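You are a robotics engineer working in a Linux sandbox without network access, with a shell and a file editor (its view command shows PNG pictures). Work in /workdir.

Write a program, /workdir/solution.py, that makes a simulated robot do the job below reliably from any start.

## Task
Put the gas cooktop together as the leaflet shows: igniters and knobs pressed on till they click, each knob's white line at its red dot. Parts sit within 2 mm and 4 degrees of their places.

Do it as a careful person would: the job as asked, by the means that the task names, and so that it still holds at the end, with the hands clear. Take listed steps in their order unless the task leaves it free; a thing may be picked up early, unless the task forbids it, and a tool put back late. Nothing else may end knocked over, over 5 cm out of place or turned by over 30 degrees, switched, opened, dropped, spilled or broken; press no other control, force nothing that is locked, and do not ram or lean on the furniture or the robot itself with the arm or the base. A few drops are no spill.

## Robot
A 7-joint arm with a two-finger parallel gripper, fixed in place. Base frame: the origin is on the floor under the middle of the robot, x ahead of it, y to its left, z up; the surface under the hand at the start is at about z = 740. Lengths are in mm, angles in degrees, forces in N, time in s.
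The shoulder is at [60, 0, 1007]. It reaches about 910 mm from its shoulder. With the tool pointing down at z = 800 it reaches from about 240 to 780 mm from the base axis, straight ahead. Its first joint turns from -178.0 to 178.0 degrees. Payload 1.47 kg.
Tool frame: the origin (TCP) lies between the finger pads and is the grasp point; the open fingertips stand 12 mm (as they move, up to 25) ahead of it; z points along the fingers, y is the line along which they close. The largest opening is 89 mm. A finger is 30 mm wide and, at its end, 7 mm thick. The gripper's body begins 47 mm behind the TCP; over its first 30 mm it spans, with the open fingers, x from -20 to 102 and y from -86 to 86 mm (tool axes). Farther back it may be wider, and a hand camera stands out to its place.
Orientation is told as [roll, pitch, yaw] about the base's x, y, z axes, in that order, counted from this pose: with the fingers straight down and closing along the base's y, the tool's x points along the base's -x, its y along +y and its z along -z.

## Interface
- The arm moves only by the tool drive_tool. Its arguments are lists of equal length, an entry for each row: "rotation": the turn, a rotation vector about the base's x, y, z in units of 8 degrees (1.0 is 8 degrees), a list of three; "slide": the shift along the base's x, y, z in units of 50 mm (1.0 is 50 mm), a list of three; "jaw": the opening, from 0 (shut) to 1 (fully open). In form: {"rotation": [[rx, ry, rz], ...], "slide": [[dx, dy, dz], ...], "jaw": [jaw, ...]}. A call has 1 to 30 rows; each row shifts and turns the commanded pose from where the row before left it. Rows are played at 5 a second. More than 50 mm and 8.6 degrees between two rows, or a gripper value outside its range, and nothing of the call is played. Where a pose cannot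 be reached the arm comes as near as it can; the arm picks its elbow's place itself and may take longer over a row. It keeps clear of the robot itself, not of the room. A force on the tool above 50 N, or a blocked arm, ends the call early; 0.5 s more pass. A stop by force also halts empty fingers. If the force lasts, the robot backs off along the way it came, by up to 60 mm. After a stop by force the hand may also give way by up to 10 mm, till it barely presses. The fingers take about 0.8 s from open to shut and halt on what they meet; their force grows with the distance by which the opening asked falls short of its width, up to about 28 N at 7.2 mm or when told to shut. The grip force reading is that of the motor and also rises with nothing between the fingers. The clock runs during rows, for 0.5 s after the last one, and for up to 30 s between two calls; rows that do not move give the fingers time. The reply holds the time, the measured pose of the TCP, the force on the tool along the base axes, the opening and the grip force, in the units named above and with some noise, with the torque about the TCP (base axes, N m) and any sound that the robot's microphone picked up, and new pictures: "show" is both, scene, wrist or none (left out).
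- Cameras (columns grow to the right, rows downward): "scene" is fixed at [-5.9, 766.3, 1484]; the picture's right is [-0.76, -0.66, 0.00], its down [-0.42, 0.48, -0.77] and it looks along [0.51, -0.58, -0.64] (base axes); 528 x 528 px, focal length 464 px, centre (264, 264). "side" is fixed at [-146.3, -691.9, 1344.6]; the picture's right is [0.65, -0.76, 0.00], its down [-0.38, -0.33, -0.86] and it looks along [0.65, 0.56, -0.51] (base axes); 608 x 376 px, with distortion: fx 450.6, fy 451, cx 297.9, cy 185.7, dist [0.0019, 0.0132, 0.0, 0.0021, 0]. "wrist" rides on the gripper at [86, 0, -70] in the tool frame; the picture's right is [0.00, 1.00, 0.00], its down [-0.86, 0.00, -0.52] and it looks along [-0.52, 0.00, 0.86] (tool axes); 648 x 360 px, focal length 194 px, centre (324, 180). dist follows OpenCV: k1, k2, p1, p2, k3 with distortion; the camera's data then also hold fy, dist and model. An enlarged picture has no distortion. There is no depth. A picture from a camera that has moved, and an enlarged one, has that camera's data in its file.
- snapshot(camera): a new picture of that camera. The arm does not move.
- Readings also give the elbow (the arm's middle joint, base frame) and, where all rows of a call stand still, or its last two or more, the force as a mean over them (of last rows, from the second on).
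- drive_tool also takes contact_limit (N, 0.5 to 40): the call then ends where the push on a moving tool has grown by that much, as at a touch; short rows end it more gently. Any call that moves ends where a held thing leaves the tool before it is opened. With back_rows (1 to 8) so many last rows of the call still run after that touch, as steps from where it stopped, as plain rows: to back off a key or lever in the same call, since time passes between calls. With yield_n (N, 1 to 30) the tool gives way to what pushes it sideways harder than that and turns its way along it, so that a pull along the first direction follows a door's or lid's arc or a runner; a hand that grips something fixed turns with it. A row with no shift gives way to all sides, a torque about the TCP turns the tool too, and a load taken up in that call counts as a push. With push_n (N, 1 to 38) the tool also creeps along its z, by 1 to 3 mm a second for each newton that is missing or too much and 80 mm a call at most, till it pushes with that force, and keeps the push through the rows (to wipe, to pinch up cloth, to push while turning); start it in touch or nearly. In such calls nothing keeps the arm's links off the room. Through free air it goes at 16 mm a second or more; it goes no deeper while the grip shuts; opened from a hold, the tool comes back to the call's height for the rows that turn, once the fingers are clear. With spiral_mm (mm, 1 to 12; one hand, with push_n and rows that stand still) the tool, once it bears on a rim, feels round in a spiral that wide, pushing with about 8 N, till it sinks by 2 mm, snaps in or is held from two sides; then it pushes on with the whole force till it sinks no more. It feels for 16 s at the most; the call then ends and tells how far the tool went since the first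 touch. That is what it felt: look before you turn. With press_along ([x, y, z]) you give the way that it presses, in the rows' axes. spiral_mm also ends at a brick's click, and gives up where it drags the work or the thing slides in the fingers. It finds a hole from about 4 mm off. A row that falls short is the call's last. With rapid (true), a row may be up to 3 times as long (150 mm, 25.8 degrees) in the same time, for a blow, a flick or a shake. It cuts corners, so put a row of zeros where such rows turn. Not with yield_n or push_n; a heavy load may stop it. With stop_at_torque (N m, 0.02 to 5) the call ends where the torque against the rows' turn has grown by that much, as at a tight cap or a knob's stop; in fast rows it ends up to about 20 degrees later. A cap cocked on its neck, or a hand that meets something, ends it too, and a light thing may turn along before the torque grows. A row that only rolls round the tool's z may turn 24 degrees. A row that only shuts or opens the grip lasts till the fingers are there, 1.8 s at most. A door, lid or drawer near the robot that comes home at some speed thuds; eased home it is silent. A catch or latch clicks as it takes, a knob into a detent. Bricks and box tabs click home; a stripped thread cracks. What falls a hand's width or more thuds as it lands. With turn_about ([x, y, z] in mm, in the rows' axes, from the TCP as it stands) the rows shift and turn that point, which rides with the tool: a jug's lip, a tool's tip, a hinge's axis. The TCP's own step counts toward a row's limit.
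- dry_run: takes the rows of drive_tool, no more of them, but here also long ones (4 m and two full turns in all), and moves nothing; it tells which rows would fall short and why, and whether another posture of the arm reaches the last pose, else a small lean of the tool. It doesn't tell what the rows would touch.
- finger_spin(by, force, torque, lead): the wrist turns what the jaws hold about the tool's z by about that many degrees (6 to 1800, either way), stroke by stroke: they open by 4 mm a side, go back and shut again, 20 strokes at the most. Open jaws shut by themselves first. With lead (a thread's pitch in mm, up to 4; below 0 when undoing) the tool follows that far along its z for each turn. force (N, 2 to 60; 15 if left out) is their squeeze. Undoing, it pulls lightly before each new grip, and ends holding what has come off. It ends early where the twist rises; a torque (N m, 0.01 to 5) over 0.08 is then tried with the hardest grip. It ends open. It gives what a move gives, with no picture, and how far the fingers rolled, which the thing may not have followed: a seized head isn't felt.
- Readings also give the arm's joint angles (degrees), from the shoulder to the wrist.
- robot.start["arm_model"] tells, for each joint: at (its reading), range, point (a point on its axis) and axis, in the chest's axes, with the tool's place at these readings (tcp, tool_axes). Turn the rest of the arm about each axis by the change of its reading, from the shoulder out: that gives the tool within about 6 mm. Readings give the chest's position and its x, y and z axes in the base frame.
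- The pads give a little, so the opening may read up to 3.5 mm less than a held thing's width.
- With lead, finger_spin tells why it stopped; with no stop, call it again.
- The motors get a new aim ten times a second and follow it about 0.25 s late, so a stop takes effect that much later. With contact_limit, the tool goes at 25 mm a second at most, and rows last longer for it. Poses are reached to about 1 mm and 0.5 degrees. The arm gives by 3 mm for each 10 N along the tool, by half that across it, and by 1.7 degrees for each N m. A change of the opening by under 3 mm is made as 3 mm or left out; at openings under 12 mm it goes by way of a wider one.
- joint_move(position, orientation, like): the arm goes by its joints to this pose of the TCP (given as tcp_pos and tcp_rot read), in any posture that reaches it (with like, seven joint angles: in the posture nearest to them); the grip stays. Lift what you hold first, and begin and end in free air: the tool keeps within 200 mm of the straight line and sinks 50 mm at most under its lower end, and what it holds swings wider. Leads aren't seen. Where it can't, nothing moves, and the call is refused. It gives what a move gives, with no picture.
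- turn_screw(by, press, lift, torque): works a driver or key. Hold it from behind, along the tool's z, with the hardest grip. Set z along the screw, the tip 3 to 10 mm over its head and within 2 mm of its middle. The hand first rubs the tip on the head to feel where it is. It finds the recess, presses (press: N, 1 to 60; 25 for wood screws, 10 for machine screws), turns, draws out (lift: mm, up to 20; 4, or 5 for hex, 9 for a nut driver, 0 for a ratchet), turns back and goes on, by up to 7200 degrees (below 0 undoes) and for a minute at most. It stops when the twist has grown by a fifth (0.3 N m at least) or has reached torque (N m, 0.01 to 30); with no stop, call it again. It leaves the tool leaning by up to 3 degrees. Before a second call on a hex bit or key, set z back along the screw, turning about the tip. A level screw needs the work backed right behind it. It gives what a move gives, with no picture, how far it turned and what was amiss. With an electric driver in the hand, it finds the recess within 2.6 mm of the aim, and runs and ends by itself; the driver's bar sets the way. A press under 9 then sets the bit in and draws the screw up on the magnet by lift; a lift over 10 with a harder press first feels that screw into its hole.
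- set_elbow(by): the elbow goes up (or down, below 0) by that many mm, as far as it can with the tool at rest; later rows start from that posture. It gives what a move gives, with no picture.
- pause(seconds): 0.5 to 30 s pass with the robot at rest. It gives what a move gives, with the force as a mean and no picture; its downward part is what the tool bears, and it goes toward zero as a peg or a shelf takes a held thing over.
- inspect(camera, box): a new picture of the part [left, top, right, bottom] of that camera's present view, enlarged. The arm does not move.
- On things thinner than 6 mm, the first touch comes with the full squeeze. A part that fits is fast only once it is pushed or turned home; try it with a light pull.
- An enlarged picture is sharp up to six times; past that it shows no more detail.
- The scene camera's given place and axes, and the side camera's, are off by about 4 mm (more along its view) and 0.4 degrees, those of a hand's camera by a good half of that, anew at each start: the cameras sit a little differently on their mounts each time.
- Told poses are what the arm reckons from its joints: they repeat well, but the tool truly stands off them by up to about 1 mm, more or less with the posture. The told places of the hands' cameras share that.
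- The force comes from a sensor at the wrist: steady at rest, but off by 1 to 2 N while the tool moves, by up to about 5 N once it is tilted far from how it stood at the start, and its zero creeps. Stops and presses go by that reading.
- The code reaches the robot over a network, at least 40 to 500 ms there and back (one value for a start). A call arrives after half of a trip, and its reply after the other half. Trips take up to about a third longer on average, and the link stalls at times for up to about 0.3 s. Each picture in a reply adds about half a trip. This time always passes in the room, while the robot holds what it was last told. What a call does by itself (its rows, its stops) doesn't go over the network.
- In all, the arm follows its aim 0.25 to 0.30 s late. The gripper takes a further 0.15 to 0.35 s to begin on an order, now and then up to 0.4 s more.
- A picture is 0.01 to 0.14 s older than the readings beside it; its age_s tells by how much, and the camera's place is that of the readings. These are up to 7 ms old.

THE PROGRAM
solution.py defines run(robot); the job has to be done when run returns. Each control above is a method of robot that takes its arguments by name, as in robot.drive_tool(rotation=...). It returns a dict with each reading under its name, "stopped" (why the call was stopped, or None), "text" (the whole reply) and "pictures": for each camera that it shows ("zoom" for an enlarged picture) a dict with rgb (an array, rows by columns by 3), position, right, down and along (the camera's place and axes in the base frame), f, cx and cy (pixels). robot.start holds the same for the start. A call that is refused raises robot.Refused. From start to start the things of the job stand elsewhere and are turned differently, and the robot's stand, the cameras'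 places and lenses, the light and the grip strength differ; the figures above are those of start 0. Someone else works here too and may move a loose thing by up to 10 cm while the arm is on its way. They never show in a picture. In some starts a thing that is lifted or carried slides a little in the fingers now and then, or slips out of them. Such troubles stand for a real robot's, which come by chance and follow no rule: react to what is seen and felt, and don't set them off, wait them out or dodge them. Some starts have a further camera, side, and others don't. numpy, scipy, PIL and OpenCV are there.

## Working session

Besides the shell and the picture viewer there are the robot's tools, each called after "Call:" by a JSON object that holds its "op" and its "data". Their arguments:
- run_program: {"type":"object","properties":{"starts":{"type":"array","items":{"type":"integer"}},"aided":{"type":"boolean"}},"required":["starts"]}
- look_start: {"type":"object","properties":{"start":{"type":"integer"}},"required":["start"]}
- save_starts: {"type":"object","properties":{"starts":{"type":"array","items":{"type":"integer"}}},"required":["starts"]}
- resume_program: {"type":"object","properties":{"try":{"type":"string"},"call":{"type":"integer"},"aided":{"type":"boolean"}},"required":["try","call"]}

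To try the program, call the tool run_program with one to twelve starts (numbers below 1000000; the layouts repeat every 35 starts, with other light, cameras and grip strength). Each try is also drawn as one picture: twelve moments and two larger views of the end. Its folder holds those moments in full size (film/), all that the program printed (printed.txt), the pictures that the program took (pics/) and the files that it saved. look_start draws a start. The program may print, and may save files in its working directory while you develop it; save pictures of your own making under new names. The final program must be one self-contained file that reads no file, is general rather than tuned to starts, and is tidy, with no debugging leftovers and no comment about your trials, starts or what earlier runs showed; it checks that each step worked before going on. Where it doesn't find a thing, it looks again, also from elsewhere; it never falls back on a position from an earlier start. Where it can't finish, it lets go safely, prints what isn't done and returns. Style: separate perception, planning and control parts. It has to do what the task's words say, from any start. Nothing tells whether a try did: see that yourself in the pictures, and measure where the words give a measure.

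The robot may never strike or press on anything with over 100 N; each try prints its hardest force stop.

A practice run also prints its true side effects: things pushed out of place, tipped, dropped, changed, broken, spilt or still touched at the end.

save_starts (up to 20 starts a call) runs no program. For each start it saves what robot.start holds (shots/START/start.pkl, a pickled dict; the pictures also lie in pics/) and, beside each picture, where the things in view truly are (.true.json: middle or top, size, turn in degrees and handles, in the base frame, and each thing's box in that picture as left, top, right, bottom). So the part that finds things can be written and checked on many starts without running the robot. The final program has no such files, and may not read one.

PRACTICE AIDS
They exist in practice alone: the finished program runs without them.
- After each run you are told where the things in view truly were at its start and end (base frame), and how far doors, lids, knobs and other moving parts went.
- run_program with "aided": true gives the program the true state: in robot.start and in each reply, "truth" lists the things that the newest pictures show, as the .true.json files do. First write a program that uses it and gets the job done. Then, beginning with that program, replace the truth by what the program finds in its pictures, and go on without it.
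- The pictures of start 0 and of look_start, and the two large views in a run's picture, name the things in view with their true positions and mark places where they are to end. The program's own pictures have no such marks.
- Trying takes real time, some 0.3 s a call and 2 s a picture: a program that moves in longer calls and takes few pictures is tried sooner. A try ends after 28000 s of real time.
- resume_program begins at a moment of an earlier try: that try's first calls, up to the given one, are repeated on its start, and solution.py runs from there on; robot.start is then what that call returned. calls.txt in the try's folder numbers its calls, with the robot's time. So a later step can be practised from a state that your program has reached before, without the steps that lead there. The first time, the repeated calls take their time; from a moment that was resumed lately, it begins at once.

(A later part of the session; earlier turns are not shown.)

```bash
cd /workdir; cat src/72_job.py
```

```text
# ----------------------------------------------------------------------------
# Control: handling the parts
# ----------------------------------------------------------------------------

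class Handler(Scout):
    """Takes parts, carries them, sets them down and presses them home."""

    MOST_TIP = 10.0
    HARDEST_PUSH = 47.0

    def __init__(self, arm, world):
        super().__init__(arm, world)
        self.planner = Planner(arm.kinematics, world)

    def come_over(self, handling):
        self.arm.jaw = max(handling.opening, 14)
        self.travel(shifted(handling.tool, 55 * handling.back))

    def approach(self, thing, handling):
        """Come near a loose part and look once more. Gives the tool's pose for the grip."""
        self.come_over(handling)
        thing.frame, screens = handling.start, self.world.screens(thing)
        view = self.zoom_on(thing)
        if share_seen(view, *thing.body, screens) > 0.5:
            seen = fit_resting([view], thing.kind, thing.frame, screens, turn_known=True)
            #DBG say('  again',round(seen.match,2),np.round(change_between(thing.frame,seen.frame)[[0,1,5]],1))
            if seen.match > 0.65 * thing.match:
                thing.frame = seen.frame
            elif self.first_doubt("loose"):
                self.lose(thing)
                raise Setback("it no longer shows where it lay")
        return thing.frame @ handling.grip.tool

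    def close_on(self, thing, handling, tool):
        """Go down to a part and shut the fingers on it. Tells whether they hold it."""
        arm, kind, width, back = self.arm, thing.kind, handling.grip.width, handling.back
        arm.jaw = handling.opening
        arm.glide(shifted(tool, 32 * back))
        met = arm.touch(shifted(tool, 5 * back), 3, 2) or arm.touch(shifted(tool, -3 * thing.lies * back))
        #DBG say('  down',met,np.round(change_between(tool,arm.tool)[:3],1))
        if met and (arm.tool - tool)[:3, 3] @ back > 2.5:
            return False
        if kind.soft:
            return arm.pinch(width)
        arm.set_jaw(0)
        #DBG say('  shut',arm.opening,arm.squeeze)
        return (6 if thing.lies else width - 4) < arm.opening < width + 2

    def back_off(self, handling):
        """Open the fingers and leave the way they came."""
        self.arm.relax()
        self.arm.set_jaw(handling.opening)
        self.arm.glide(shifted(self.arm.aim, 55 * handling.back))

    def take(self, thing, handling):
        """Grip a loose part as planned, and bring it out into the open."""
        arm, grip = self.arm, handling.grip
        #DBG say(' take',thing.kind.name,np.round(apply(inverse(self.world.cooktop),thing.middle)),f'm {thing.match:.2f} cost {handling.cost:.1f} open {handling.opening:.0f} w {grip.width:.0f} at',np.round(grip.tool[:3,3]),'lean',round(180-lean_of(handling.tool)),'roll',round(self.kinematics.roll(handling.tool)),round(self.kinematics.roll(handling.goal@grip.tool)))
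        tool = self.approach(thing, handling)
        if not self.close_on(thing, handling, tool):
            self.back_off(handling)
            self.planner.shunned.append(tool)
            self.lose(thing)
            raise Setback("the fingers did not get hold of it")
        self.world.loose.remove(thing)
        self.load = Thing(thing.kind, held_frame(thing, grip, arm.tool, arm.opening))
        arm.least_opening = 4 if thing.lies else arm.opening - 4
        way = self.planner.way_out(arm.aim, self.skin, handling.back)
        if not way and not thing.lies and lean_of(thing.frame) > 4:
            way = [shifted(arm.aim, 20 * unit(thing.frame[:3, 2] + UP))]
        arm.follow(paced([arm.aim, *way], 5) if way else [])
        #DBG inject(self)

    def holding_at(self, frame):
        """The tool's pose that has the held part in a frame."""
        if not self.load.kind.period and not is_lying(frame):
            frame = frame @ upright((0, 0, 0), -yaw_of(inverse(self.arm.aim @ self.load.frame) @ frame))
        return frame @ inverse(self.load.frame)

    def let_go(self):
        arm = self.arm
        thing = Thing(self.load.kind, arm.tool @ self.load.frame)
        self.load, arm.least_opening = None, 0.0
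        arm.relax()
        arm.set_jaw(max(arm.opening + 7, 15))
        arm.rise(55)
        return thing

    def set_down(self):
        """Lower the held part onto a free place. One that dangles lands on its low end and pivots between the pads."""
        arm, world, kind = self.arm, self.world, self.load.kind
        held = Thing(kind, arm.aim @ self.load.frame)
        dangles = kind.swing and lean_of(held.frame) > self.MOST_TIP
        stages = levelling(self.load.frame, arm.aim, arm.opening) if dangles else [self.load.frame]
        places = self.planner.parking_places(held)
        place = self.planner.setting(Thing(kind, stages[-1]), arm.opening, places) if places else None
        if place is None:
            spot = places[0][:3, 3] if places else apply(world.cooktop, FREE_SPOTS[1])
            place = pose(spot, (arm.aim @ stages[-1])[:3, :3])
            hand = apply(inverse(stages[-1]), hand_shape(round(arm.opening)).skin)
            place[2, 3] += world.floor_under(spot) - apply(place, np.r_[kind.shape.skin, hand])[:, 2].min()
        tool = place @ inverse(stages[-1])
        low_end = kind.shape.skin[apply(tool @ stages[0], kind.shape.skin)[:, 2].argmin()]
        way = [shifted(tool, apply(place, low_end) - apply(tool @ stage, low_end) - UP) for stage in stages]
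        self.travel(shifted(way[0], (13 + kind.swing) * UP))
        arm.touch(shifted(arm.aim, -(20 + kind.swing) * UP))
        #DBG say('  landed',np.round(change_between(way[0],arm.tool)[:3],1))
        if dangles:
            arm.play(paced([arm.aim, *way[1:]], 3), contact_limit=20)
            #DBG say('  flat',np.round(change_between(way[-1],arm.tool)[:3],1),arm.force); arm.look()
            self.load.frame = stages[-1]

    def park(self):
        """Set the held part down in a free place. Gives it, if it is then seen to lie there."""
        arm, world, kind = self.arm, self.world, self.load.kind
        self.set_down()
        thing = self.let_go()
        if world.floor_under(thing.middle) > world.bench:
            self.refit([arm.look()])
        seen = world.levelled([self.zoom_on(thing)], Thing(kind, thing.frame, 0.0))
        #DBG say('  parked',round(seen.match,2),np.round(change_between(thing.frame,seen.frame)[:3],1))
        if seen.match < 0.72:
            self.lose(thing)
            return None
        world.loose.append(seen)
        return seen

    def lower(self, goal):
        """Aim the held part at its place and lower it till it rests. Gives the tool's height at which it is seated."""
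        arm, kind = self.arm, self.load.kind
        seated = self.holding_at(self.world.cooktop @ goal)
        gap, level = kind.entry - kind.seat, seated[2, 3]
        arm.follow(paced([arm.aim, shifted(seated, (gap + 7) * UP), shifted(seated, (gap + 2.5) * UP)], 3))
        arm.weigh()
        lag = (arm.aim - arm.tool)[:3, 3] * [1, 1, 0]
        if np.linalg.norm(lag) > 0.7:
            arm.follow([shifted(arm.aim, (lag - UP) / 2)])
        radii = [1.8, 2.6, 3.6]
        while True:
            met = arm.touch(shifted(arm.aim, (level - kind.sag - 7 - arm.aim[2, 3]) * UP), 4, 1)
            #DBG say('  put',met,np.round(change_between(seated,arm.tool)[:3],1))
            if not met and (beneath := [*self.world.stack(goal[:3, 3]).values()]):
                self.lose(beneath[-1])
                raise Setback(f"the {beneath[-1].kind.name} is no longer there to bear it")
            if arm.tool[2, 3] < level + kind.slack or not radii:
                return level
            while radii and not arm.rub(radii.pop(0)):
                pass

    def poise(self, goal, hover):
        """Hold the part level a little over its place, with both freshly seen."""
        arm, world, load = self.arm, self.world, self.load
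        for height in (hover + load.kind.swing, *[hover] * 4):
            self.travel(shifted(world.cooktop @ goal @ inverse(load.frame), height * UP))
            steady = self.sight_load()
            if not steady and (lean_of(arm.tool @ load.frame) > self.MOST_TIP
                               or self.planner.setting(load, arm.opening, [world.cooktop @ goal]) is None):
                raise Setback("it has slid too far in the fingers")
            if steady and height == hover and self.sight_cooktop():
                return
        raise Setback("it cannot be lined up with its place")

    def put(self, goal):
        """Set the held part into its place, given in the cooktop's frame, and press it home if it clicks."""
        arm, kind = self.arm, self.load.kind
        hover = kind.entry - kind.seat + 7
        for _ in range(3):
            self.poise(goal, hover)
            arm.sounds = ""
            level = self.lower(goal)
            seated = arm.tool[2, 3] < level + kind.slack
            if seated and kind.clicks:
                arm.press(self.HARDEST_PUSH, arm.tool[2, 3] - level + 5)
                #DBG say('  pressed',round(arm.tool[2,3]-level,1),np.round(arm.push),arm.sounds)
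            if arm.clicked if kind.clicks else seated:
                return
            arm.glide(shifted(arm.aim, (level + hover - arm.aim[2, 3]) * UP), 5)
        self.planner.shunned.append(arm.aim)
        raise Setback("it does not go into its place")

    def nudge(self, thing, frame, change, grips):
        """Grip a part that stands in a frame, and shift or turn it without lifting it. Tells whether it was gripped."""
        handling = self.planner.reaching(thing, frame, grips)
        #DBG say(' nudge',thing.kind.name,np.round(change,1),handling and (round(handling.cost,1),handling.opening,round(180-lean_of(handling.tool))))
        if handling is None:
            return False
        self.come_over(handling)
        if gripped := self.close_on(thing, handling, handling.tool):
            frames = [moved(frame, share * change) for share in np.linspace(0, 1, 13)]
            self.arm.play(paced([step @ inverse(frame) @ handling.tool for step in frames], 5))
        self.back_off(handling)
        return gripped

    def press_again(self, thing):
        """Press a fitted part that may have come unclicked. If the fingers do not find it, it counts as lost."""
        arm = self.arm
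        if handling := self.planner.reaching(thing, thing.frame, upright_grips(thing.kind, exact=True)):
            self.come_over(handling)
            if self.close_on(thing, handling, handling.tool):
                arm.sounds = ""
                arm.weigh()
                arm.press(self.HARDEST_PUSH, 4)
                #DBG say('  repressed',thing.kind.name,round(arm.tool[2,3]-handling.tool[2,3],1),np.round(arm.push),arm.sounds)
            else:
                self.lose(thing)
            self.back_off(handling)

    def roll_base(self, base, angle):
        """Turn a fitted burner base, which is too wide to grip, by drawing the shut fingers along its rim."""
        arm, centre = self.arm, base.frame[:3, 3]
        handling = self.planner.reaching(base, base.frame, rim_touches(base.kind))
        #DBG say(' roll',base.kind.name,angle,handling and round(handling.cost,1))
        if handling is None:
            return
        tool, arm.jaw = handling.tool, 0.0
        inward = unit((centre - tool[:3, 3]) * [1, 1, 0])
        self.travel(shifted(tool, 55 * UP))
        arm.set_jaw(0)
        if arm.touch(shifted(tool, -4 * UP), 3, 1.5) and arm.tool[2, 3] < tool[2, 3] + 1.5:
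            arm.follow([pose(arm.tool[:3, 3] + 0.8 * UP, tool[:3, :3])])
            if arm.touch(shifted(arm.aim, 9 * inward)):
                arm.follow([shifted(arm.aim, inward)])
                pivot = apply(inverse(arm.aim), centre)
                arm.follow([moved(arm.aim, np.r_[0, 0, 0, step * UP], pivot) for step in ticks(0, angle, 0.6)])
                #DBG say('  rolled',np.round(change_between(tool,arm.tool),1),arm.force)
            arm.follow([shifted(arm.aim, -5 * inward)])
        arm.rise(55)

    def recover(self):
        """Get the hand up into free air, and note where a part that has left it may lie."""
        arm = self.arm
        with contextlib.suppress(Slipped):
            if arm.tool[2, 3] < self.world.cooktop[2, 3] + 90:
                arm.rise(45)
            arm.straighten()
        if self.load and arm.holds:
            #DBG say('  still held',arm.opening,arm.squeeze)
            arm.least_opening = arm.least_opening or max(arm.opening - 4, 1)
        elif self.load and not arm.least_opening:
            #DBG say('  fell at',np.round(apply(inverse(self.world.cooktop),apply(arm.slip @ self.load.frame,(0,0,0)))),arm.sounds[-12:])
            self.lose(Thing(self.load.kind, arm.slip @ self.load.frame))
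            self.load = None

    def stand_clear(self):
        """Set down what is still held, and take the hand away."""
        cooktop = self.world.cooktop
        for _ in range(3):
            try:
                if self.load:
                    self.park()
                self.travel(pose(apply(cooktop, (-120, 0, 220)), hand_down(yaw_of(cooktop))))
                return
            except Setback:
                self.recover()


# ----------------------------------------------------------------------------
# The job
# ----------------------------------------------------------------------------

STEPS = ([(IGNITER, at) for at in SOCKETS.values()]
         + [(parts[size], at) for parts in (BASES, CROWNS, CAPS) for size, at in BURNERS.items()]
         + [(kind, at) for kind in (SEAL, COLLAR, KNOB) for at in STEMS.values()]
         + [(SUPPORT, at) for at in BURNERS.values()])


class Fitter(Handler):
    """Goes through the leaflet's steps, and looks over the work at the end."""

    MOST_GOES = 10
    MOST_TURN, MOST_SHIFT = 2.2, 1.5

    @property
    def steps_left(self):
        return [(kind, at) for kind, at in STEPS if kind not in self.world.stack(at)]

    def make_room(self, thing):
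        """Draw a pan support nearer, or move a neighbour of a hemmed-in part out of the way."""
        if thing.kind is SUPPORT and (shift := self.planner.drawing_near(thing)) is not None:
            if self.nudge(thing, thing.frame, np.r_[shift, 0, 0, 0], dragging_grips()):
                thing.frame = shifted(thing.frame, shift)
                return
        other = self.planner.in_the_way(thing)
        other = other and self.revisit(other)
        if handling := other and self.planner.parking(other):
            self.take(other, handling)
            self.park()
        else:
            thing.match /= 2

    def secure(self):
        """A pop tells that some part has come unclicked: press them all again."""
        if self.arm.popped:
            for thing in [thing for thing in self.world.fitted if thing.kind.clicks]:
                self.press_again(thing)
            self.arm.popped = False

    def fit_part(self, kind, goal):
        """One go at finding a part, fitting it and seeing that it sits right."""
        world, planner = self.world, self.planner
        if self.load:
            self.sight_load()
            self.park()
        self.secure()
        thing = self.find(kind)
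        if thing.kind is kind and not kind.clicks and is_at(thing, world.cooktop @ goal):
            world.loose.remove(thing)
            world.fitted.append(Thing(kind, world.cooktop @ goal))
            return
        handling = planner.fitting(thing, world.cooktop @ goal)
        if handling is None:
            if not (handling := planner.parking(thing)):
                self.make_room(thing)
                raise Setback("there was no room to grip it")
            self.take(thing, handling)
            thing = self.park()
            if not (handling := thing and planner.fitting(thing, world.cooktop @ goal)):
                raise Setback("it does not lie as it was laid")
        goal = inverse(world.cooktop) @ handling.goal
        self.take(thing, handling)
        if thing.kind.righted:
            self.travel(handling.goal @ handling.grip.tool)
            self.lose(self.let_go())
            raise Setback("it lay on its face")
        #DBG if kind is KNOB and SKEW: goal = goal @ upright((0,0,0), SKEW.pop())
        self.put(goal)
        self.let_go()
        thing = Thing(kind, world.cooktop @ goal)
        world.fitted.append(thing)
        #DBG if kind.clicks: self.sight_fitted(thing, self.zoom_on(thing))
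        if not kind.clicks and not self.sight_fitted(thing, self.zoom_on(thing)):
            self.lose(thing)
            raise Setback("it does not look right")

    def install(self):
        """Work on the first step that is not done, with a new go after each setback, till all are done."""
        goes = collections.Counter()
        while steps := self.steps_left:
            kind, at = steps[0]
            goes[kind, tuple(at)] += 1
            if goes[kind, tuple(at)] > self.MOST_GOES:
                raise Hopeless(f"the {kind.name} could not be fitted")
            try:
                self.fit_part(kind, pose(at + kind.seat * UP))
                self.doubts.clear()
            except Setback as trouble:
                print(f"{kind.name}: {trouble}")
                #DBG say('SETBACK',kind.name,trouble)
                self.recover()

    def review_burner(self, size):
        """See that a burner's parts are still in their places, and put right a base or cap that has crept."""
        world, stack = self.world, self.world.stack(BURNERS[size])
        base, cap, support = stack[BASES[size]], stack[CAPS[size]], stack[SUPPORT]
        for goes_left in (3, 2, 1, 0):
            view = self.view_from_above(base.frame[:3, 3], 260, 2)
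            self.refit([view])
            seen = {thing: self.sight_fitted(thing, view) for thing in (cap, support)}
            if amiss := [thing for thing in seen if seen[thing] is None]:
                for thing in amiss:
                    self.lose(thing)
                return
            askew, aside = base_turn(view, base, world.screens(base)), (seen[cap].middle - cap.middle)[:2]
            #DBG say('  burner',size,askew,np.round(aside,1))
            if goes_left and abs(askew) > self.MOST_TURN:
                self.roll_base(base, -1.5 * askew)
            elif goes_left and np.linalg.norm(aside) > self.MOST_SHIFT:
                self.nudge(cap, seen[cap].frame, np.r_[-aside, 0, 0, 0, 0], upright_grips(cap.kind, exact=True))
            else:
                return

    def review_knob(self, knob):
        """See that a knob's line points at its dot, and turn it there if it does not."""
        for _ in range(3):
            seen = self.sight_fitted(knob, self.view_from_above(knob.middle, 200, 3))
            askew = seen and wrap(yaw_of(seen.frame) - yaw_of(knob.frame))
            if not seen or abs(askew) < self.MOST_TURN:
                return
            self.nudge(knob, seen.frame, np.r_[0, 0, 0, -askew * UP], upright_grips(KNOB, exact=True))

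    def assemble(self):
        """Fit the parts in the leaflet's order, and go back to those that a last look finds amiss."""
        for _ in range(4):
            try:
                if not self.world.loose and not self.world.fitted:
                    self.survey()
                self.install()
                self.secure()
                for size in BURNERS:
                    self.review_burner(size)
                for knob in [thing for thing in self.world.fitted if thing.kind is KNOB]:
                    self.review_knob(knob)
                if not self.steps_left and not self.arm.popped:
                    return
            except Setback as trouble:
                print(f"looking around: {trouble}")
                #DBG say('SETBACK looking',trouble)
                self.recover()
        raise Hopeless("the last look still finds something amiss")


def explore(arm):
    """The world with the cooktop in it, or None if that cannot be found."""
    for _ in range(3):
        try:
            return World(measure_cooktop(arm, locate_cooktop(arm)))
        except Setback as trouble:
            print(f"cooktop: {trouble}")
            arm.rise(100)
    return None


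def run(robot):
    arm = Arm(robot)
    world = explore(arm)
    if world is None:
        print("Nothing is fitted: the cooktop was not found.")
        return
    fitter = Fitter(arm, world)
    try:
        fitter.assemble()
        print("The cooktop is put together.")
    except Hopeless as trouble:
        print(f"Stopped: {trouble}. Not fitted: {', '.join(kind.name for kind, _ in fitter.steps_left) or 'none'}.")
    finally:
        fitter.stand_clear()
```

```bash
cd /workdir; cat src/48_world.py src/52_planning.py
```

```text
class World:
    """What stands where: the cooktop, the parts that are fitted to it, and the loose things."""

    def __init__(self, cooktop):
        self.cooktop, self.bench = cooktop, cooktop[2, 3] - COOKTOP_HEIGHT
        self.leaflet = cooktop
        self.fitted, self.loose = [], []

    def move_cooktop(self, frame):
        for thing in self.fitted:
            thing.frame = frame @ inverse(self.cooktop) @ thing.frame
        self.cooktop = frame

    def bodies(self, without=None):
        fixed = [(LEAFLET, self.leaflet), (PLATE, self.cooktop), (FITTINGS, self.cooktop)]
        return fixed + [thing.body for thing in self.fitted + self.loose if thing is not without]

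    def screens(self, thing):
        """The bodies that may hide some of a thing."""
        near = [other.body for other in self.fitted + self.loose if other is not thing
                and flat_distance(other.middle, thing.middle) < other.kind.shape.radius + thing.kind.shape.radius + 30]
        return [(PLATE, self.cooktop), (FITTINGS, self.cooktop)] + near

    def gaps(self, points, without=None):
        """How far each point is from the nearest other thing, up to 10 mm."""
        gaps = [shape.distance(apply(inverse(frame), points), 10.0) for shape, frame in self.bodies(without)]
        return np.min(gaps, 0)

    def beyond_plate(self, points):
        """How far points lie outside the plate's outline, seen from above."""
        return (np.abs(apply(inverse(self.cooktop), points))[..., :2] - PLATE_HALF).max(-1)

    def away_from_plate(self, point):
        """The way out from under the nearest edge of the plate, the leaflet's side apart."""
        x, y, _ = apply(inverse(self.cooktop), point)
        way = (-1, 0, 0) if -x - PLATE_HALF[0] > abs(y) - PLATE_HALF[1] else (0, np.sign(y), 0)
        return self.cooktop[:3, :3] @ way

    def floor_under(self, point):
        on_plate = self.beyond_plate(point) < 0 and point[2] > self.cooktop[2, 3] - 10
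        return self.cooktop[2, 3] if on_plate else self.bench

    def bench_in_sight(self, view, points):
        """Where neither the cooktop nor the leaflet comes between the camera and the bench."""
        local = apply(inverse(self.leaflet), points)
        at_plate_height = view.on_plane(view.project(points + 8 * UP), self.cooktop[2, 3])
        covered = (self.beyond_plate(points) < -OVERHANG) | (self.beyond_plate(at_plate_height) < -5)
        behind_leaflet = (local[..., 0] > 140) & (np.abs(local[..., 1]) < 235)
        return ~(covered | behind_leaflet | (local[..., 0] < -BENCH_FRONT))

    def stack(self, at):
        """The parts that are fitted at a place of the cooktop, by their kinds, from the bottom up."""
        things = [thing for thing in self.fitted if flat_distance(thing.middle, apply(self.cooktop, at)) < 10]
        return {thing.kind: thing for thing in sorted(things, key=lambda thing: thing.frame[2, 3])}

    def missing(self, kind):
        return kind.count - sum(thing.kind is kind for thing in self.fitted)

    def sightings(self, view, kind, floor, allowed):
        plate = [(PLATE, self.cooktop)]
        frames = [frame for frame in guesses(view, kind, floor, allowed) if colour_fit([view], kind, frame)]
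        things = [fit_resting([view], kind, frame, plate) for frame in frames]
        seen = [share_seen(view, *thing.body, plate) for thing in things]
        return [Thing(kind, thing.frame, thing.match * min(1, share + 0.2))
                for thing, share in zip(things, seen) if thing.believable and share > 0.4]

    def on_bench(self, view, kind):
        return self.sightings(view, kind, self.bench, functools.partial(self.bench_in_sight, view))

    def on_plate(self, view, kind):
        return self.sightings(view, kind, self.cooktop[2, 3], lambda points: self.beyond_plate(points) < 0)

    def update(self, views):
        """Bring the loose things on the bench in line with the pictures."""
        plate = [(PLATE, self.cooktop)]
        found = []
        for thing in self.loose:
            showing = [view for view in views if share_seen(view, *thing.body, plate) > 0.9]
            if self.floor_under(thing.middle) > self.bench or not showing:
                found.append(thing)
            elif not thing.stands:
                again = fit_resting(showing[:1], thing.kind, thing.frame, plate, turn_known=True)
                found += [again] if again.believable else []
        for view, kind in itertools.product(views, filter(self.missing, KINDS)):
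            found += self.on_bench(view, kind)
        holders = sorted((thing for thing in found if thing.kind is HOLDER), key=lambda thing: -thing.match)
        if not holders:
            holders = [thing for thing in self.loose if thing.kind is HOLDER]
        found = [thing for thing in found if thing.kind is not HOLDER] + holders[:1]
        if holders and self.missing(IGNITER):
            found += [thing for view in views for thing in igniters_in_holder(view, holders[0])]
        self.loose = []
        for thing in sorted(found, key=lambda thing: -thing.evidence):
            if not any(thing.overlaps(other) for other in self.loose):
                self.loose.append(thing)

    def could_rest(self, thing):
        """Whether a thing neither floats, nor lies inside another, nor is known already."""
        points = apply(thing.frame, thing.kind.shape.skin)
        if thing.stands:
            points = points[thing.kind.shape.skin[:, 2] > PLUG_LENGTH]
        gaps = np.minimum(self.gaps(points), points[:, 2] - self.bench)
        return gaps.min() < 4 and (gaps < -2.5).mean() < 0.05 and not any(map(thing.is_same, self.fitted + self.loose))

    def levelled(self, views, thing):
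        """The thing as lying flat on its floor, unless it fits clearly better as it is."""
        kind, middle = thing.kind, thing.middle
        base = np.r_[middle[:2], self.floor_under(middle)]
        if thing.lies:
            frame = lying(np.r_[apply(thing.frame, CERAMIC_MIDDLE * UP)[:2], base[2] + 4.5], heading(-thing.frame[:3, 2]))
        else:
            frame = upright(thing.frame[:3, 3] if thing.stands else base, yaw_of(thing.frame))
        flat = fit_resting(views, kind, frame, self.screens(thing), turn_known=True)
        return flat if flat.match > thing.match - 0.04 else thing

    def stray_guesses(self, views, kind, point):
        """The likeliest frames of a part that may have come to rest on other things."""
        outline, middle, frames = Wire(kind.rings) if kind.rings else kind.shape, kind.shape.middle, []
        for pair, floor in itertools.product((views, views[::-1]), self.bench + np.array([4, 22, 44, 60])):
            if kind.rings:
                rough = tilted_guesses(pair[0], kind, np.r_[point[:2], floor + middle[2]])
            else:
                rough = guesses(pair[0], kind, floor, lambda places: np.linalg.norm(places - point, axis=-1) < 120)
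            rough = [frame for frame in rough if colour_fit(pair[:1], kind, frame)]
            if kind is IGNITER:
                rough = [fit_lying_igniter(pair[:1], frame) for frame in rough[:4]]
            frames += [triangulate(pair, outline, middle, frame) for frame in rough]
        distinct = []
        for frame in sorted(frames, key=lambda f: -edge_match(views, outline, f)):
            if all(np.linalg.norm(apply(frame, middle) - apply(other, middle)) > 3 or frame[:3, 2] @ other[:3, 2] < 0.995
                   for other in distinct):
                distinct.append(frame)
        return distinct[:10]

    def find_stray(self, views, kind, point, likely):
        """A part that is not yet known and lies near a point, either way up, from two views; or None."""
        thing = self.fit_stray(views, kind, point, likely)
        other = kind in OVERTURNED and self.fit_stray(views, OVERTURNED[kind], point, likely)
        return other if other and other.match > max(0.66, thing.match - 0.08 if thing else 0) else thing

    def fit_stray(self, views, kind, point, likely):
        """The best fit of a kind near a point, on a floor, on other things or in a likely frame; or None."""

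        def best_of(frames, turn_known):
            things = [fit_aslant(views, kind, frame, self.screens(Thing(kind, frame)), turn_known) for frame in frames]
            #DBG say('   stray',[(np.round(apply(inverse(self.cooktop),t.middle)).tolist(),round(lean_of(t.frame)),round(t.match,2),bool(self.could_rest(t))) for t in sorted(things,key=lambda t:-t.match)[:3]])
            things = [thing for thing in things if (thing.believable or thing.match > 0.5 and kind is not IGNITER)
                      and self.could_rest(thing)]
            return max(things, key=lambda thing: thing.match, default=None)

        flat = [thing.frame for view in views for thing in self.on_bench(view, kind) + self.on_plate(view, kind)]
        if kind is IGNITER:
            holders = [thing for thing in self.loose if thing.kind is HOLDER]
            flat += [thing.frame for holder in holders for thing in igniters_in_holder(views[0], holder)]
        found = [best_of([likely, *flat], True)]
        if found[0] is None or found[0].match < 0.75:
            found.append(best_of(self.stray_guesses(views, kind, point), False))
        thing = max(filter(None, found), key=lambda thing: thing.match, default=None)
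        return thing and self.levelled(views, thing)


@dataclass
class Grip:
    """A way to hold a part."""

    tool: np.ndarray        # the tool's pose in the part's frame
    width: float
    cost: float = 0.0


@dataclass
class Handling:
    """A grip, and where the part is taken and put with it."""

    grip: Grip
    opening: float
    start: np.ndarray
    goal: np.ndarray
    cost: float

    @property
    def tool(self):
        return self.start @ self.grip.tool

    @property
    def back(self):
        """The way by which the hand comes in: along its fingers, unless they lie nearly level."""
        return -self.tool[:3, 2] if lean_of(self.tool) > 128 else UP


def fingertips_at(point, rotation, width):
    return pose(point - fingertip(width) * rotation[:, 2], rotation)


def upright_grips(kind, exact):
    """The grips on a part that stands as it is fitted. A knob taken by its skirt may turn, so that is not exact."""
    if kind is SUPPORT:
        return [Grip(fingertips_at(np.array([0.15 * lean - 46, 0, kind.grip_level - 0.1 * lean]), hand_down(0, lean), 6),
                     6, (lean / 25) ** 2) for lean in (0, 10, 18, 25, 32, 40)]

    def grips(sides, width, level, lowest, cost):
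        for side, lean, offset in itertools.product(sides, (0, 10, 20), (0, -4, 4, -8, 8, -12)):
            height = max(level, lowest + PAD_HALF_WIDTH * math.sin(math.radians(lean)))
            yield Grip(fingertips_at(offset * towards(side) + height * UP, hand_down(side, lean), width), width,
                       cost + (lean / 9) ** 2 + (offset / 5) ** 2)

    every_side = np.arange(0, 360, 7.5)
    if kind is KNOB:
        return [*grips((0, 180), kind.width, kind.grip_level, 15, 0), *grips([] if exact else every_side, 38, 3, 1.5, 3)]
    lowest = 5.5 if kind in BASES.values() else 9 if kind is IGNITER else 1.2
    return list(grips(every_side if kind.period else [0], kind.width, kind.grip_level, lowest, 0))


def dragging_grips():
    """The grips near a pan support's corners, which do to slide it but not to lift it."""
    return [Grip(fingertips_at(np.array([x, 0.25 * lean - 45, 19]), hand_down(90, lean), 6), 6, (lean / 25) ** 2)
            for x in (-76.5, 76.5) for lean in (0, 10, 20, 30, 40)]


def rim_touches(kind):
    """Where the shut fingers stand just outside a burner base's rim, between the arms of its pan support."""
    return [Grip(fingertips_at((kind.rings[0][0] + 10) * towards(side) + UP, hand_down(side + across), 0), 0)
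            for side in (45, 135, 225, 315) for across in (-90, 90)]


def lying_grips(edge):
    """The grips from above on a lying igniter: by its sides, by its ends, or askew, so that the pads turn it.

    `edge` is the heading of the plate's edges, counted from that of the igniter's plug.
    """
    frame, grips = lying(4.5 * UP, 0), []
    skin = apply(frame, IGNITER.shape.skin)
    sides = np.r_[np.arange(0, 360, 90), edge + np.arange(0, 360, 15)]
    for side, along, lean in itertools.product(sides, np.linspace(-13.2, 13.2, 13), (0, 8)):
        across, askew = towards(side + 90), abs(wrap(side, 180))
        low, high = (skin @ across).min(), (skin @ across).max()
        point = along * towards(side) + (low + high) / 2 * across + PAD_HALF_WIDTH * math.sin(math.radians(lean)) * UP
        cost = np.interp(askew, (0, 60, 90), (0, 8, 4)) + (along / 7) ** 2 * (1 + askew / 45) + lean
        grips.append(Grip(inverse(frame) @ fingertips_at(point, hand_down(side, lean), high - low), high - low, cost))
    return grips


def raising_grip():
    """The slanted grip on a lying igniter, with a corner of the pads, that lets a quarter turn stand it up."""
    rotation = hand_down(0, 60)
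    corner = np.array([-3.0, 0, 0])
    return Grip(inverse(lying(4.5 * UP, 0)) @ fingertips_at(corner + PAD_HALF_WIDTH * rotation[:, 0], rotation, 9), 9)


def righting_grip(kind):
    """The slanted grip on a part that lies on its face, and the frame, over a floor, from which it falls right way up."""
    rotation = hand_down(0, 62)
    grip = Grip(fingertips_at([3.5, 0, 1] + PAD_HALF_WIDTH * rotation[:, 0], rotation, kind.width), kind.width)
    tool = pose((0, 0, 0), hand_down(0, -50))
    tipped = tool @ inverse(grip.tool)
    points = np.r_[apply(tipped, kind.shape.skin), apply(tool, hand_shape(round(kind.width)).skin)]
    return grip, shifted(tipped, np.r_[-apply(tipped, kind.shape.middle)[:2] - [20, 0], 4 - points[:, 2].min()])


def held_frame(thing, grip, tool, opening):
    """A part's frame in that of the tool, once the fingers have centred it and, if it lay askew, turned it."""
    frame, centre = thing.frame, grip.tool[:3, 3] * UP
    if thing.lies:
        centre = CERAMIC_MIDDLE * UP
        if opening < IGNITER.width + 1.5:
            askew = wrap(heading(tool[:3, 1]) + 90 - heading(frame[:3, 2]), 180)
            frame = moved(frame, np.r_[0, 0, 0, askew * UP], centre)
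    frame = inverse(tool) @ frame
    return shifted(frame, apply(frame, centre) * [0, -1, 0])


def levelling(frame, tool, opening):
    """The frames in the tool through which a part that hangs aslant pivots between the pads till it is level."""
    up, axis = tool[2, :3], frame[:3, 2]
    angle = math.degrees(math.atan2(np.cross(axis, up)[1], axis @ up))
    pads = apply(inverse(frame), between_pads(opening))
    return [moved(frame, np.array([0, 0, 0, 0, step, 0]), pads) for step in ticks(0, angle, 5)]


def alike_frames(kind, frame, yaw):
    """All the frames in which an upright part is the same as in this one; a round part's are counted from a yaw."""
    turns = np.arange(0, 360, kind.period) if kind.period else yaw - yaw_of(frame) + np.arange(0, 360, 10)
    return [frame @ upright((0, 0, 0), angle) for angle in turns]


class Planner:
    """Chooses grips and places. It shuns the poses of the tool at which something went wrong."""

    LEAST_ROOM = 0.9
    FINGER_GAPS = (1.6, 2.5, 4, 6)

    def __init__(self, kinematics, world):
        self.kinematics, self.world, self.shunned = kinematics, world, []

    def clearance(self, tool, opening, obstacles, enough):
        """The least distance between the hand and the obstacles. The bench and the plate's top may be touched."""
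        skin = apply(tool, hand_shape(round(opening)).skin)
        least = enough if skin[:, 2].min() > self.world.bench - 1 else 0.0
        for shape, back, top in obstacles:
            low = skin[skin[:, 2] < top + (-1 if shape is PLATE else least)]
            if len(low) and least > self.LEAST_ROOM:
                least = min(least, shape.distance(apply(back, low), least).min())
        return least

    def obstacles(self, frames, without):
        """The bodies near some frames, the nearest first, as (shape, inverse frame, height of the top)."""
        places = np.array([frame[:3, 3] for frame in frames])
        near = []
        for shape, frame in self.world.bodies(without):
            skin = apply(frame, shape.skin)
            distance = np.linalg.norm(skin[::7, None] - np.unique(places.round(), axis=0), axis=-1).min()
            if distance < 200:
                near.append((distance, (shape, inverse(frame), skin[:, 2].max())))
        return [obstacle for _, obstacle in sorted(near, key=lambda found: found[0])]

    def dislike(self, tool):
        changes = [change_between(tool, other) for other in self.shunned]
        return 5 * sum(np.linalg.norm(c[:3]) < 15 and np.linalg.norm(c[3:]) < 25 for c in changes)

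    def stand(self, grip, frames, gaps, obstacles):
        """The best of the part's frames for a grip, as (cost, opening, frame); `gaps` are per finger."""
        kinematics, best = self.kinematics, (np.inf, None, None)
        for frame in sorted(frames, key=lambda f: abs(kinematics.roll(f @ grip.tool))):
            tool = frame @ grip.tool
            roll_cost = (kinematics.roll(tool) / 150) ** 2
            if roll_cost >= best[0]:
                break
            room, opening = self.LEAST_ROOM, None
            for gap in gaps:
                left = self.clearance(tool, grip.width + 2 * gap, obstacles, gap)
                if left <= room:
                    break
                room, opening = left, grip.width + 2 * gap
            cost = roll_cost + self.dislike(tool) + 12 / room - 12 / max(gaps) if opening else np.inf
            if cost < best[0]:
                cost += max(kinematics.strain(tool), kinematics.strain(shifted(tool, 120 * UP)))
            if cost < best[0]:
                best = cost, opening, frame
        return best

    def setting(self, load, opening, frames):
        """The best of some frames in which to set down a part that is already held; or None."""
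        return self.stand(Grip(inverse(load.frame), opening), frames, (3,), self.obstacles(frames, None))[2]

    def handling(self, thing, grips, goals):
        """The easiest way to take a thing and put it in one of the goals, or None."""
        best, least = None, np.inf
        starts = [thing.frame] if thing.lies else alike_frames(thing.kind, thing.frame, yaw_of(self.world.cooktop))
        at_start, at_goal = self.obstacles(starts, thing), self.obstacles(goals, thing)
        for grip in sorted(grips, key=lambda g: g.cost):
            if grip.cost >= least:
                break
            take_cost, opening, start = self.stand(grip, starts, self.FINGER_GAPS, at_start)
            if grip.cost + take_cost >= least:
                continue
            put_cost, _, goal = self.stand(grip, goals, (3,), at_goal)
            if grip.cost + put_cost + take_cost < least:
                least = grip.cost + put_cost + take_cost
                best = Handling(grip, opening, start, goal, least)
        return best

    def reaching(self, thing, frame, grips):
        """The easiest way to grip a thing that stands in a frame and is not to be lifted; or None."""
        frames, handlings = alike_frames(thing.kind, frame, yaw_of(self.world.cooktop)), []
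        obstacles = self.obstacles(frames, thing)
        for grip in sorted(grips, key=lambda g: g.cost):
            if all(grip.cost < handling.cost for handling in handlings):
                cost, opening, start = self.stand(grip, frames, self.FINGER_GAPS, obstacles)
                handlings += [Handling(grip, opening, start, start, grip.cost + cost)] if cost < np.inf else []
        return min(handlings, key=lambda handling: handling.cost, default=None)

    def drawing_near(self, thing):
        """The free slide over the bench that brings a thing nearest to the robot; or None."""
        world, radius = self.world, thing.kind.shape.radius
        skin = apply(thing.frame, thing.kind.shape.skin)
        shifts = [length * towards(yaw_of(world.cooktop) + side) for length in (120, 80, 40) for side in range(100, 261, 20)]
        for shift in sorted(shifts, key=lambda s: flat_distance(thing.middle + s, self.kinematics.shoulder)):
            x, y, _ = apply(inverse(world.cooktop), thing.middle + shift)
            if (x > radius - BENCH_FRONT and abs(y) < BENCH_HALF - radius
                    and all(world.gaps(skin + part, thing).min() > 4 for part in ticks(shift / 8, shift, 15))):
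                return shift
        return None

    def fitting(self, thing, goal):
        """How to bring a part straight to its place, or, if it lies on its face, to where it falls right; or None."""
        if thing.kind.righted:
            grip, tipped = righting_grip(thing.kind)
            places = self.parking_places(thing, 35)
            return self.handling(thing, [grip], [place @ tipped for place in places]) if places else None
        if thing.lies and self.world.floor_under(thing.middle) == self.world.bench:
            return None
        grips = [raising_grip()] if thing.lies else upright_grips(thing.kind, exact=True)
        return self.handling(thing, grips, alike_frames(thing.kind, goal, yaw_of(goal)))

    def parking_places(self, thing, room=12):
        """Frames in which a part may be set down clear of all else: an igniter on the plate, others on the bench."""
        world, reach = self.world, thing.kind.shape.radius + room
        if thing.kind is IGNITER:
            spots, turns = FREE_SPOTS, [lying(4.5 * UP, side) for side in (-90, 90)]
        else:
            xs, ys = ticks(reach + 8 - BENCH_FRONT, 150, 25), ticks(reach - BENCH_HALF, BENCH_HALF - reach, 25)
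            spots = [np.array([x, y, -COOKTOP_HEIGHT]) for x in xs for y in ys]
            spots.sort(key=lambda spot: flat_distance(apply(world.cooktop, spot), thing.middle))
            spots = [spot for spot in spots if flat_distance(apply(world.cooktop, spot), thing.middle) > reach + 58
                     and world.beyond_plate(apply(world.cooktop, spot)) > reach + 13]
            turns = [upright((0, 0, 0), yaw) for yaw in ((-90, 90) if thing.kind is KNOB else range(0, 360, 30))]
        disc = annulus(0, reach, 3)
        free = (spot for spot in spots if world.gaps(apply(world.cooktop, spot + disc), thing).min() > 2.5)
        return [world.cooktop @ shifted(frame, spot) for spot in itertools.islice(free, 1) for frame in turns]

    def parking(self, thing):
        """How to bring a part to a free place, where it can be gripped anew; or None."""
        edge = yaw_of(self.world.cooktop) - heading(-thing.frame[:3, 2])
        grips = lying_grips(edge) if thing.lies else upright_grips(thing.kind, exact=False)
        places = self.parking_places(thing)
        return self.handling(thing, grips, places) if places else None

    def in_the_way(self, thing):
        """The nearest of the loose parts around a thing that can be moved; or None."""
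        world = self.world
        others = [other for other in world.loose if other is not thing and other.kind is not HOLDER
                  and flat_distance(other.middle, thing.middle) < other.kind.shape.radius + thing.kind.shape.radius + 50]
        for other in sorted(others, key=lambda other: flat_distance(other.middle, thing.middle) - other.kind.shape.radius):
            if self.parking(other):
                return other
        return None

    def way_out(self, tool, skin, back):
        """Poses that bring the points that ride with the tool out from under the plate's edge."""
        world, points = self.world, apply(tool, skin)
        headroom = world.cooktop[2, 3] - PLATE_THICKNESS - points[:, 2]
        under = (world.beyond_plate(points) < 4) & (headroom > 0)
        if not under.any():
            return []
        raised = shifted(tool, np.clip(headroom[under].min() - 3, 1.5, 20) * back)
        depth = 4 - world.beyond_plate(apply(raised, skin[under])).min()
        return [raised, shifted(raised, max(depth, 0) * world.away_from_plate(points[under].mean(0)))]


class Room:
    """The free space: within reach, off the leaflet, and over the low things with a margin."""

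    CELL, REACH = 5.0, 1200.0

    def __init__(self, kinematics, world, margin):
        self.kinematics, self.to_leaflet = kinematics, inverse(world.leaflet)
        self.corners = [apply(world.cooktop, (x, y, 0)) for x in (-100, -20) for y in (-370, -250, 0, 250, 370)]
        self.heights = np.full((round(2 * self.REACH / self.CELL),) * 2, world.bench + 15)
        points = np.concatenate([apply(frame, shape.skin) for shape, frame in world.bodies() if shape is not LEAFLET])
        np.maximum.at(self.heights, self.cells(points), points[:, 2])
        self.heights = ndimage.grey_dilation(self.heights, size=7) + margin

    def cells(self, points):
        return tuple(np.clip((points[:, :2] + self.REACH) / self.CELL, 0, len(self.heights) - 1).astype(int).T)

    def lift(self, tool, skin):
        """How far the tool must rise, or may sink, for the points that ride with it to be over everything."""
        points = apply(tool, skin)
        return float((self.heights[self.cells(points)] - points[:, 2]).max())

    def trouble(self, tool, skin):
        """Zero for a pose that the arm reaches, well clear of the leaflet."""
        joints = self.kinematics.joints(tool)
        stretch = 30 if joints is None else max(0.0, 28 - joints[3])
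        return stretch + 3 * (15 - LEAFLET.distance(apply(self.to_leaflet @ tool, skin), 15.0).min())


def paced(poses, step):
    """A line of poses cut into rows that start and end gently."""
    changes = [change_between(a, b) for a, b in zip(poses, poses[1:])]
    clock = np.cumsum([0] + [max(np.linalg.norm(c[:3]) / step, np.linalg.norm(c[3:]) / 8, 1e-6) for c in changes])
    if clock[-1] < 0.01:
        return []
    pace = np.convolve(np.ones(math.ceil(clock[-1])), np.ones(3))
    rows = []
    for moment in clock[-1] * np.cumsum(pace) / pace.sum():
        i = min(np.searchsorted(clock, moment, "right"), len(changes)) - 1
        rows.append(moved(poses[i], changes[i] * (moment - clock[i]) / (clock[i + 1] - clock[i])))
    return rows


def plan_track(room, start, goal, skin, via, timing):
    """Poses from over the start to over the goal, no higher than the things on the way make it needful.

    The hand turns between the two shares of the way that `timing` gives. Also tells the track's cost.
    """
    kinematics = room.kinematics
    sides = [heading(frame[:3, 1]) + 90 for frame in (start, goal)]
    leans = [hand_down(side).T @ frame[:3, :3] for side, frame in zip(sides, (start, goal))]
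    swing = (wrap(kinematics.azimuth(goal[:3, 3]) - kinematics.azimuth(start[:3, 3]))
             + kinematics.roll(goal) - kinematics.roll(start))
    tip = turn_between(*leans)
    stations = np.array([start[:3, 3], *via, goal[:3, 3]])
    lengths = np.cumsum([0] + [flat_distance(a, b) + 1e-3 for a, b in zip(stations, stations[1:])])
    count = math.ceil(max(lengths[-1] / 12, (abs(swing) + np.linalg.norm(tip)) / 5 / np.ptp(timing))) + 1
    shares = np.linspace(0, 1, count)
    places = np.c_[np.array([np.interp(shares * lengths[-1], lengths, stations[:, i]) for i in (0, 1)]).T,
                   start[2, 3] + shares * (goal[2, 3] - start[2, 3])]
    poses = [pose(place, hand_down(sides[0] + turned * swing) @ turn(turned * tip) @ leans[0])
             for place, turned in zip(places, np.interp(shares, timing, (0, 1)))]
    needed = ndimage.maximum_filter1d([p[2, 3] + room.lift(p, skin) for p in poses], 5)
    heights = np.maximum((needed - 8 * np.abs(np.arange(count) - np.arange(count)[:, None])).max(1), places[:, 2])
    nearest = min(flat_distance(place, kinematics.shoulder) for place in places)
    cost = lengths[-1] + 4 * heights.max() + 20 * max(0, 230 - nearest)
    return [shifted(p, (height - p[2, 3]) * UP) for p, height in zip(poses, heights)], cost


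def best_track(room, start, goal, skin):
    """The cheapest track that is free of trouble, or else the one with the least."""
    tried = []
    for timing in ((0, 1), (0.4, 1), (0, 0.5)):
        tracks = [plan_track(room, start, goal, skin, via, timing) for via in [[]] + [[c] for c in room.corners]]
        for track, _ in sorted(tracks, key=lambda found: found[1]):
            tried.append((sum(room.trouble(p, skin) for p in track[:0:-3]), track))
            if tried[-1][0] == 0:
                return track
    #DBG say('    troubled route',round(min(t[0] for t in tried),1))
    return min(tried, key=lambda found: found[0])[1]


def plan_route(room, start, goal, skin, step):
    """Legs of rows that go up, across and down; `skin` holds the points of the hand and its load."""
    track = best_track(room, start, goal, skin)
    swing = sum(np.linalg.norm(change_between(a, b)[3:]) for a, b in zip(track, track[1:]))
    cuts = np.linspace(0, len(track) - 1, math.ceil(max(len(track) / 35, swing / 70)) + 1).astype(int)
    legs = [paced(track[first:last + 1], step) for first, last in zip(cuts, cuts[1:])]
    return [paced([start, track[0]], step / 2) + legs[0], *legs[1:], paced([track[-1], goal], step / 2)]
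```

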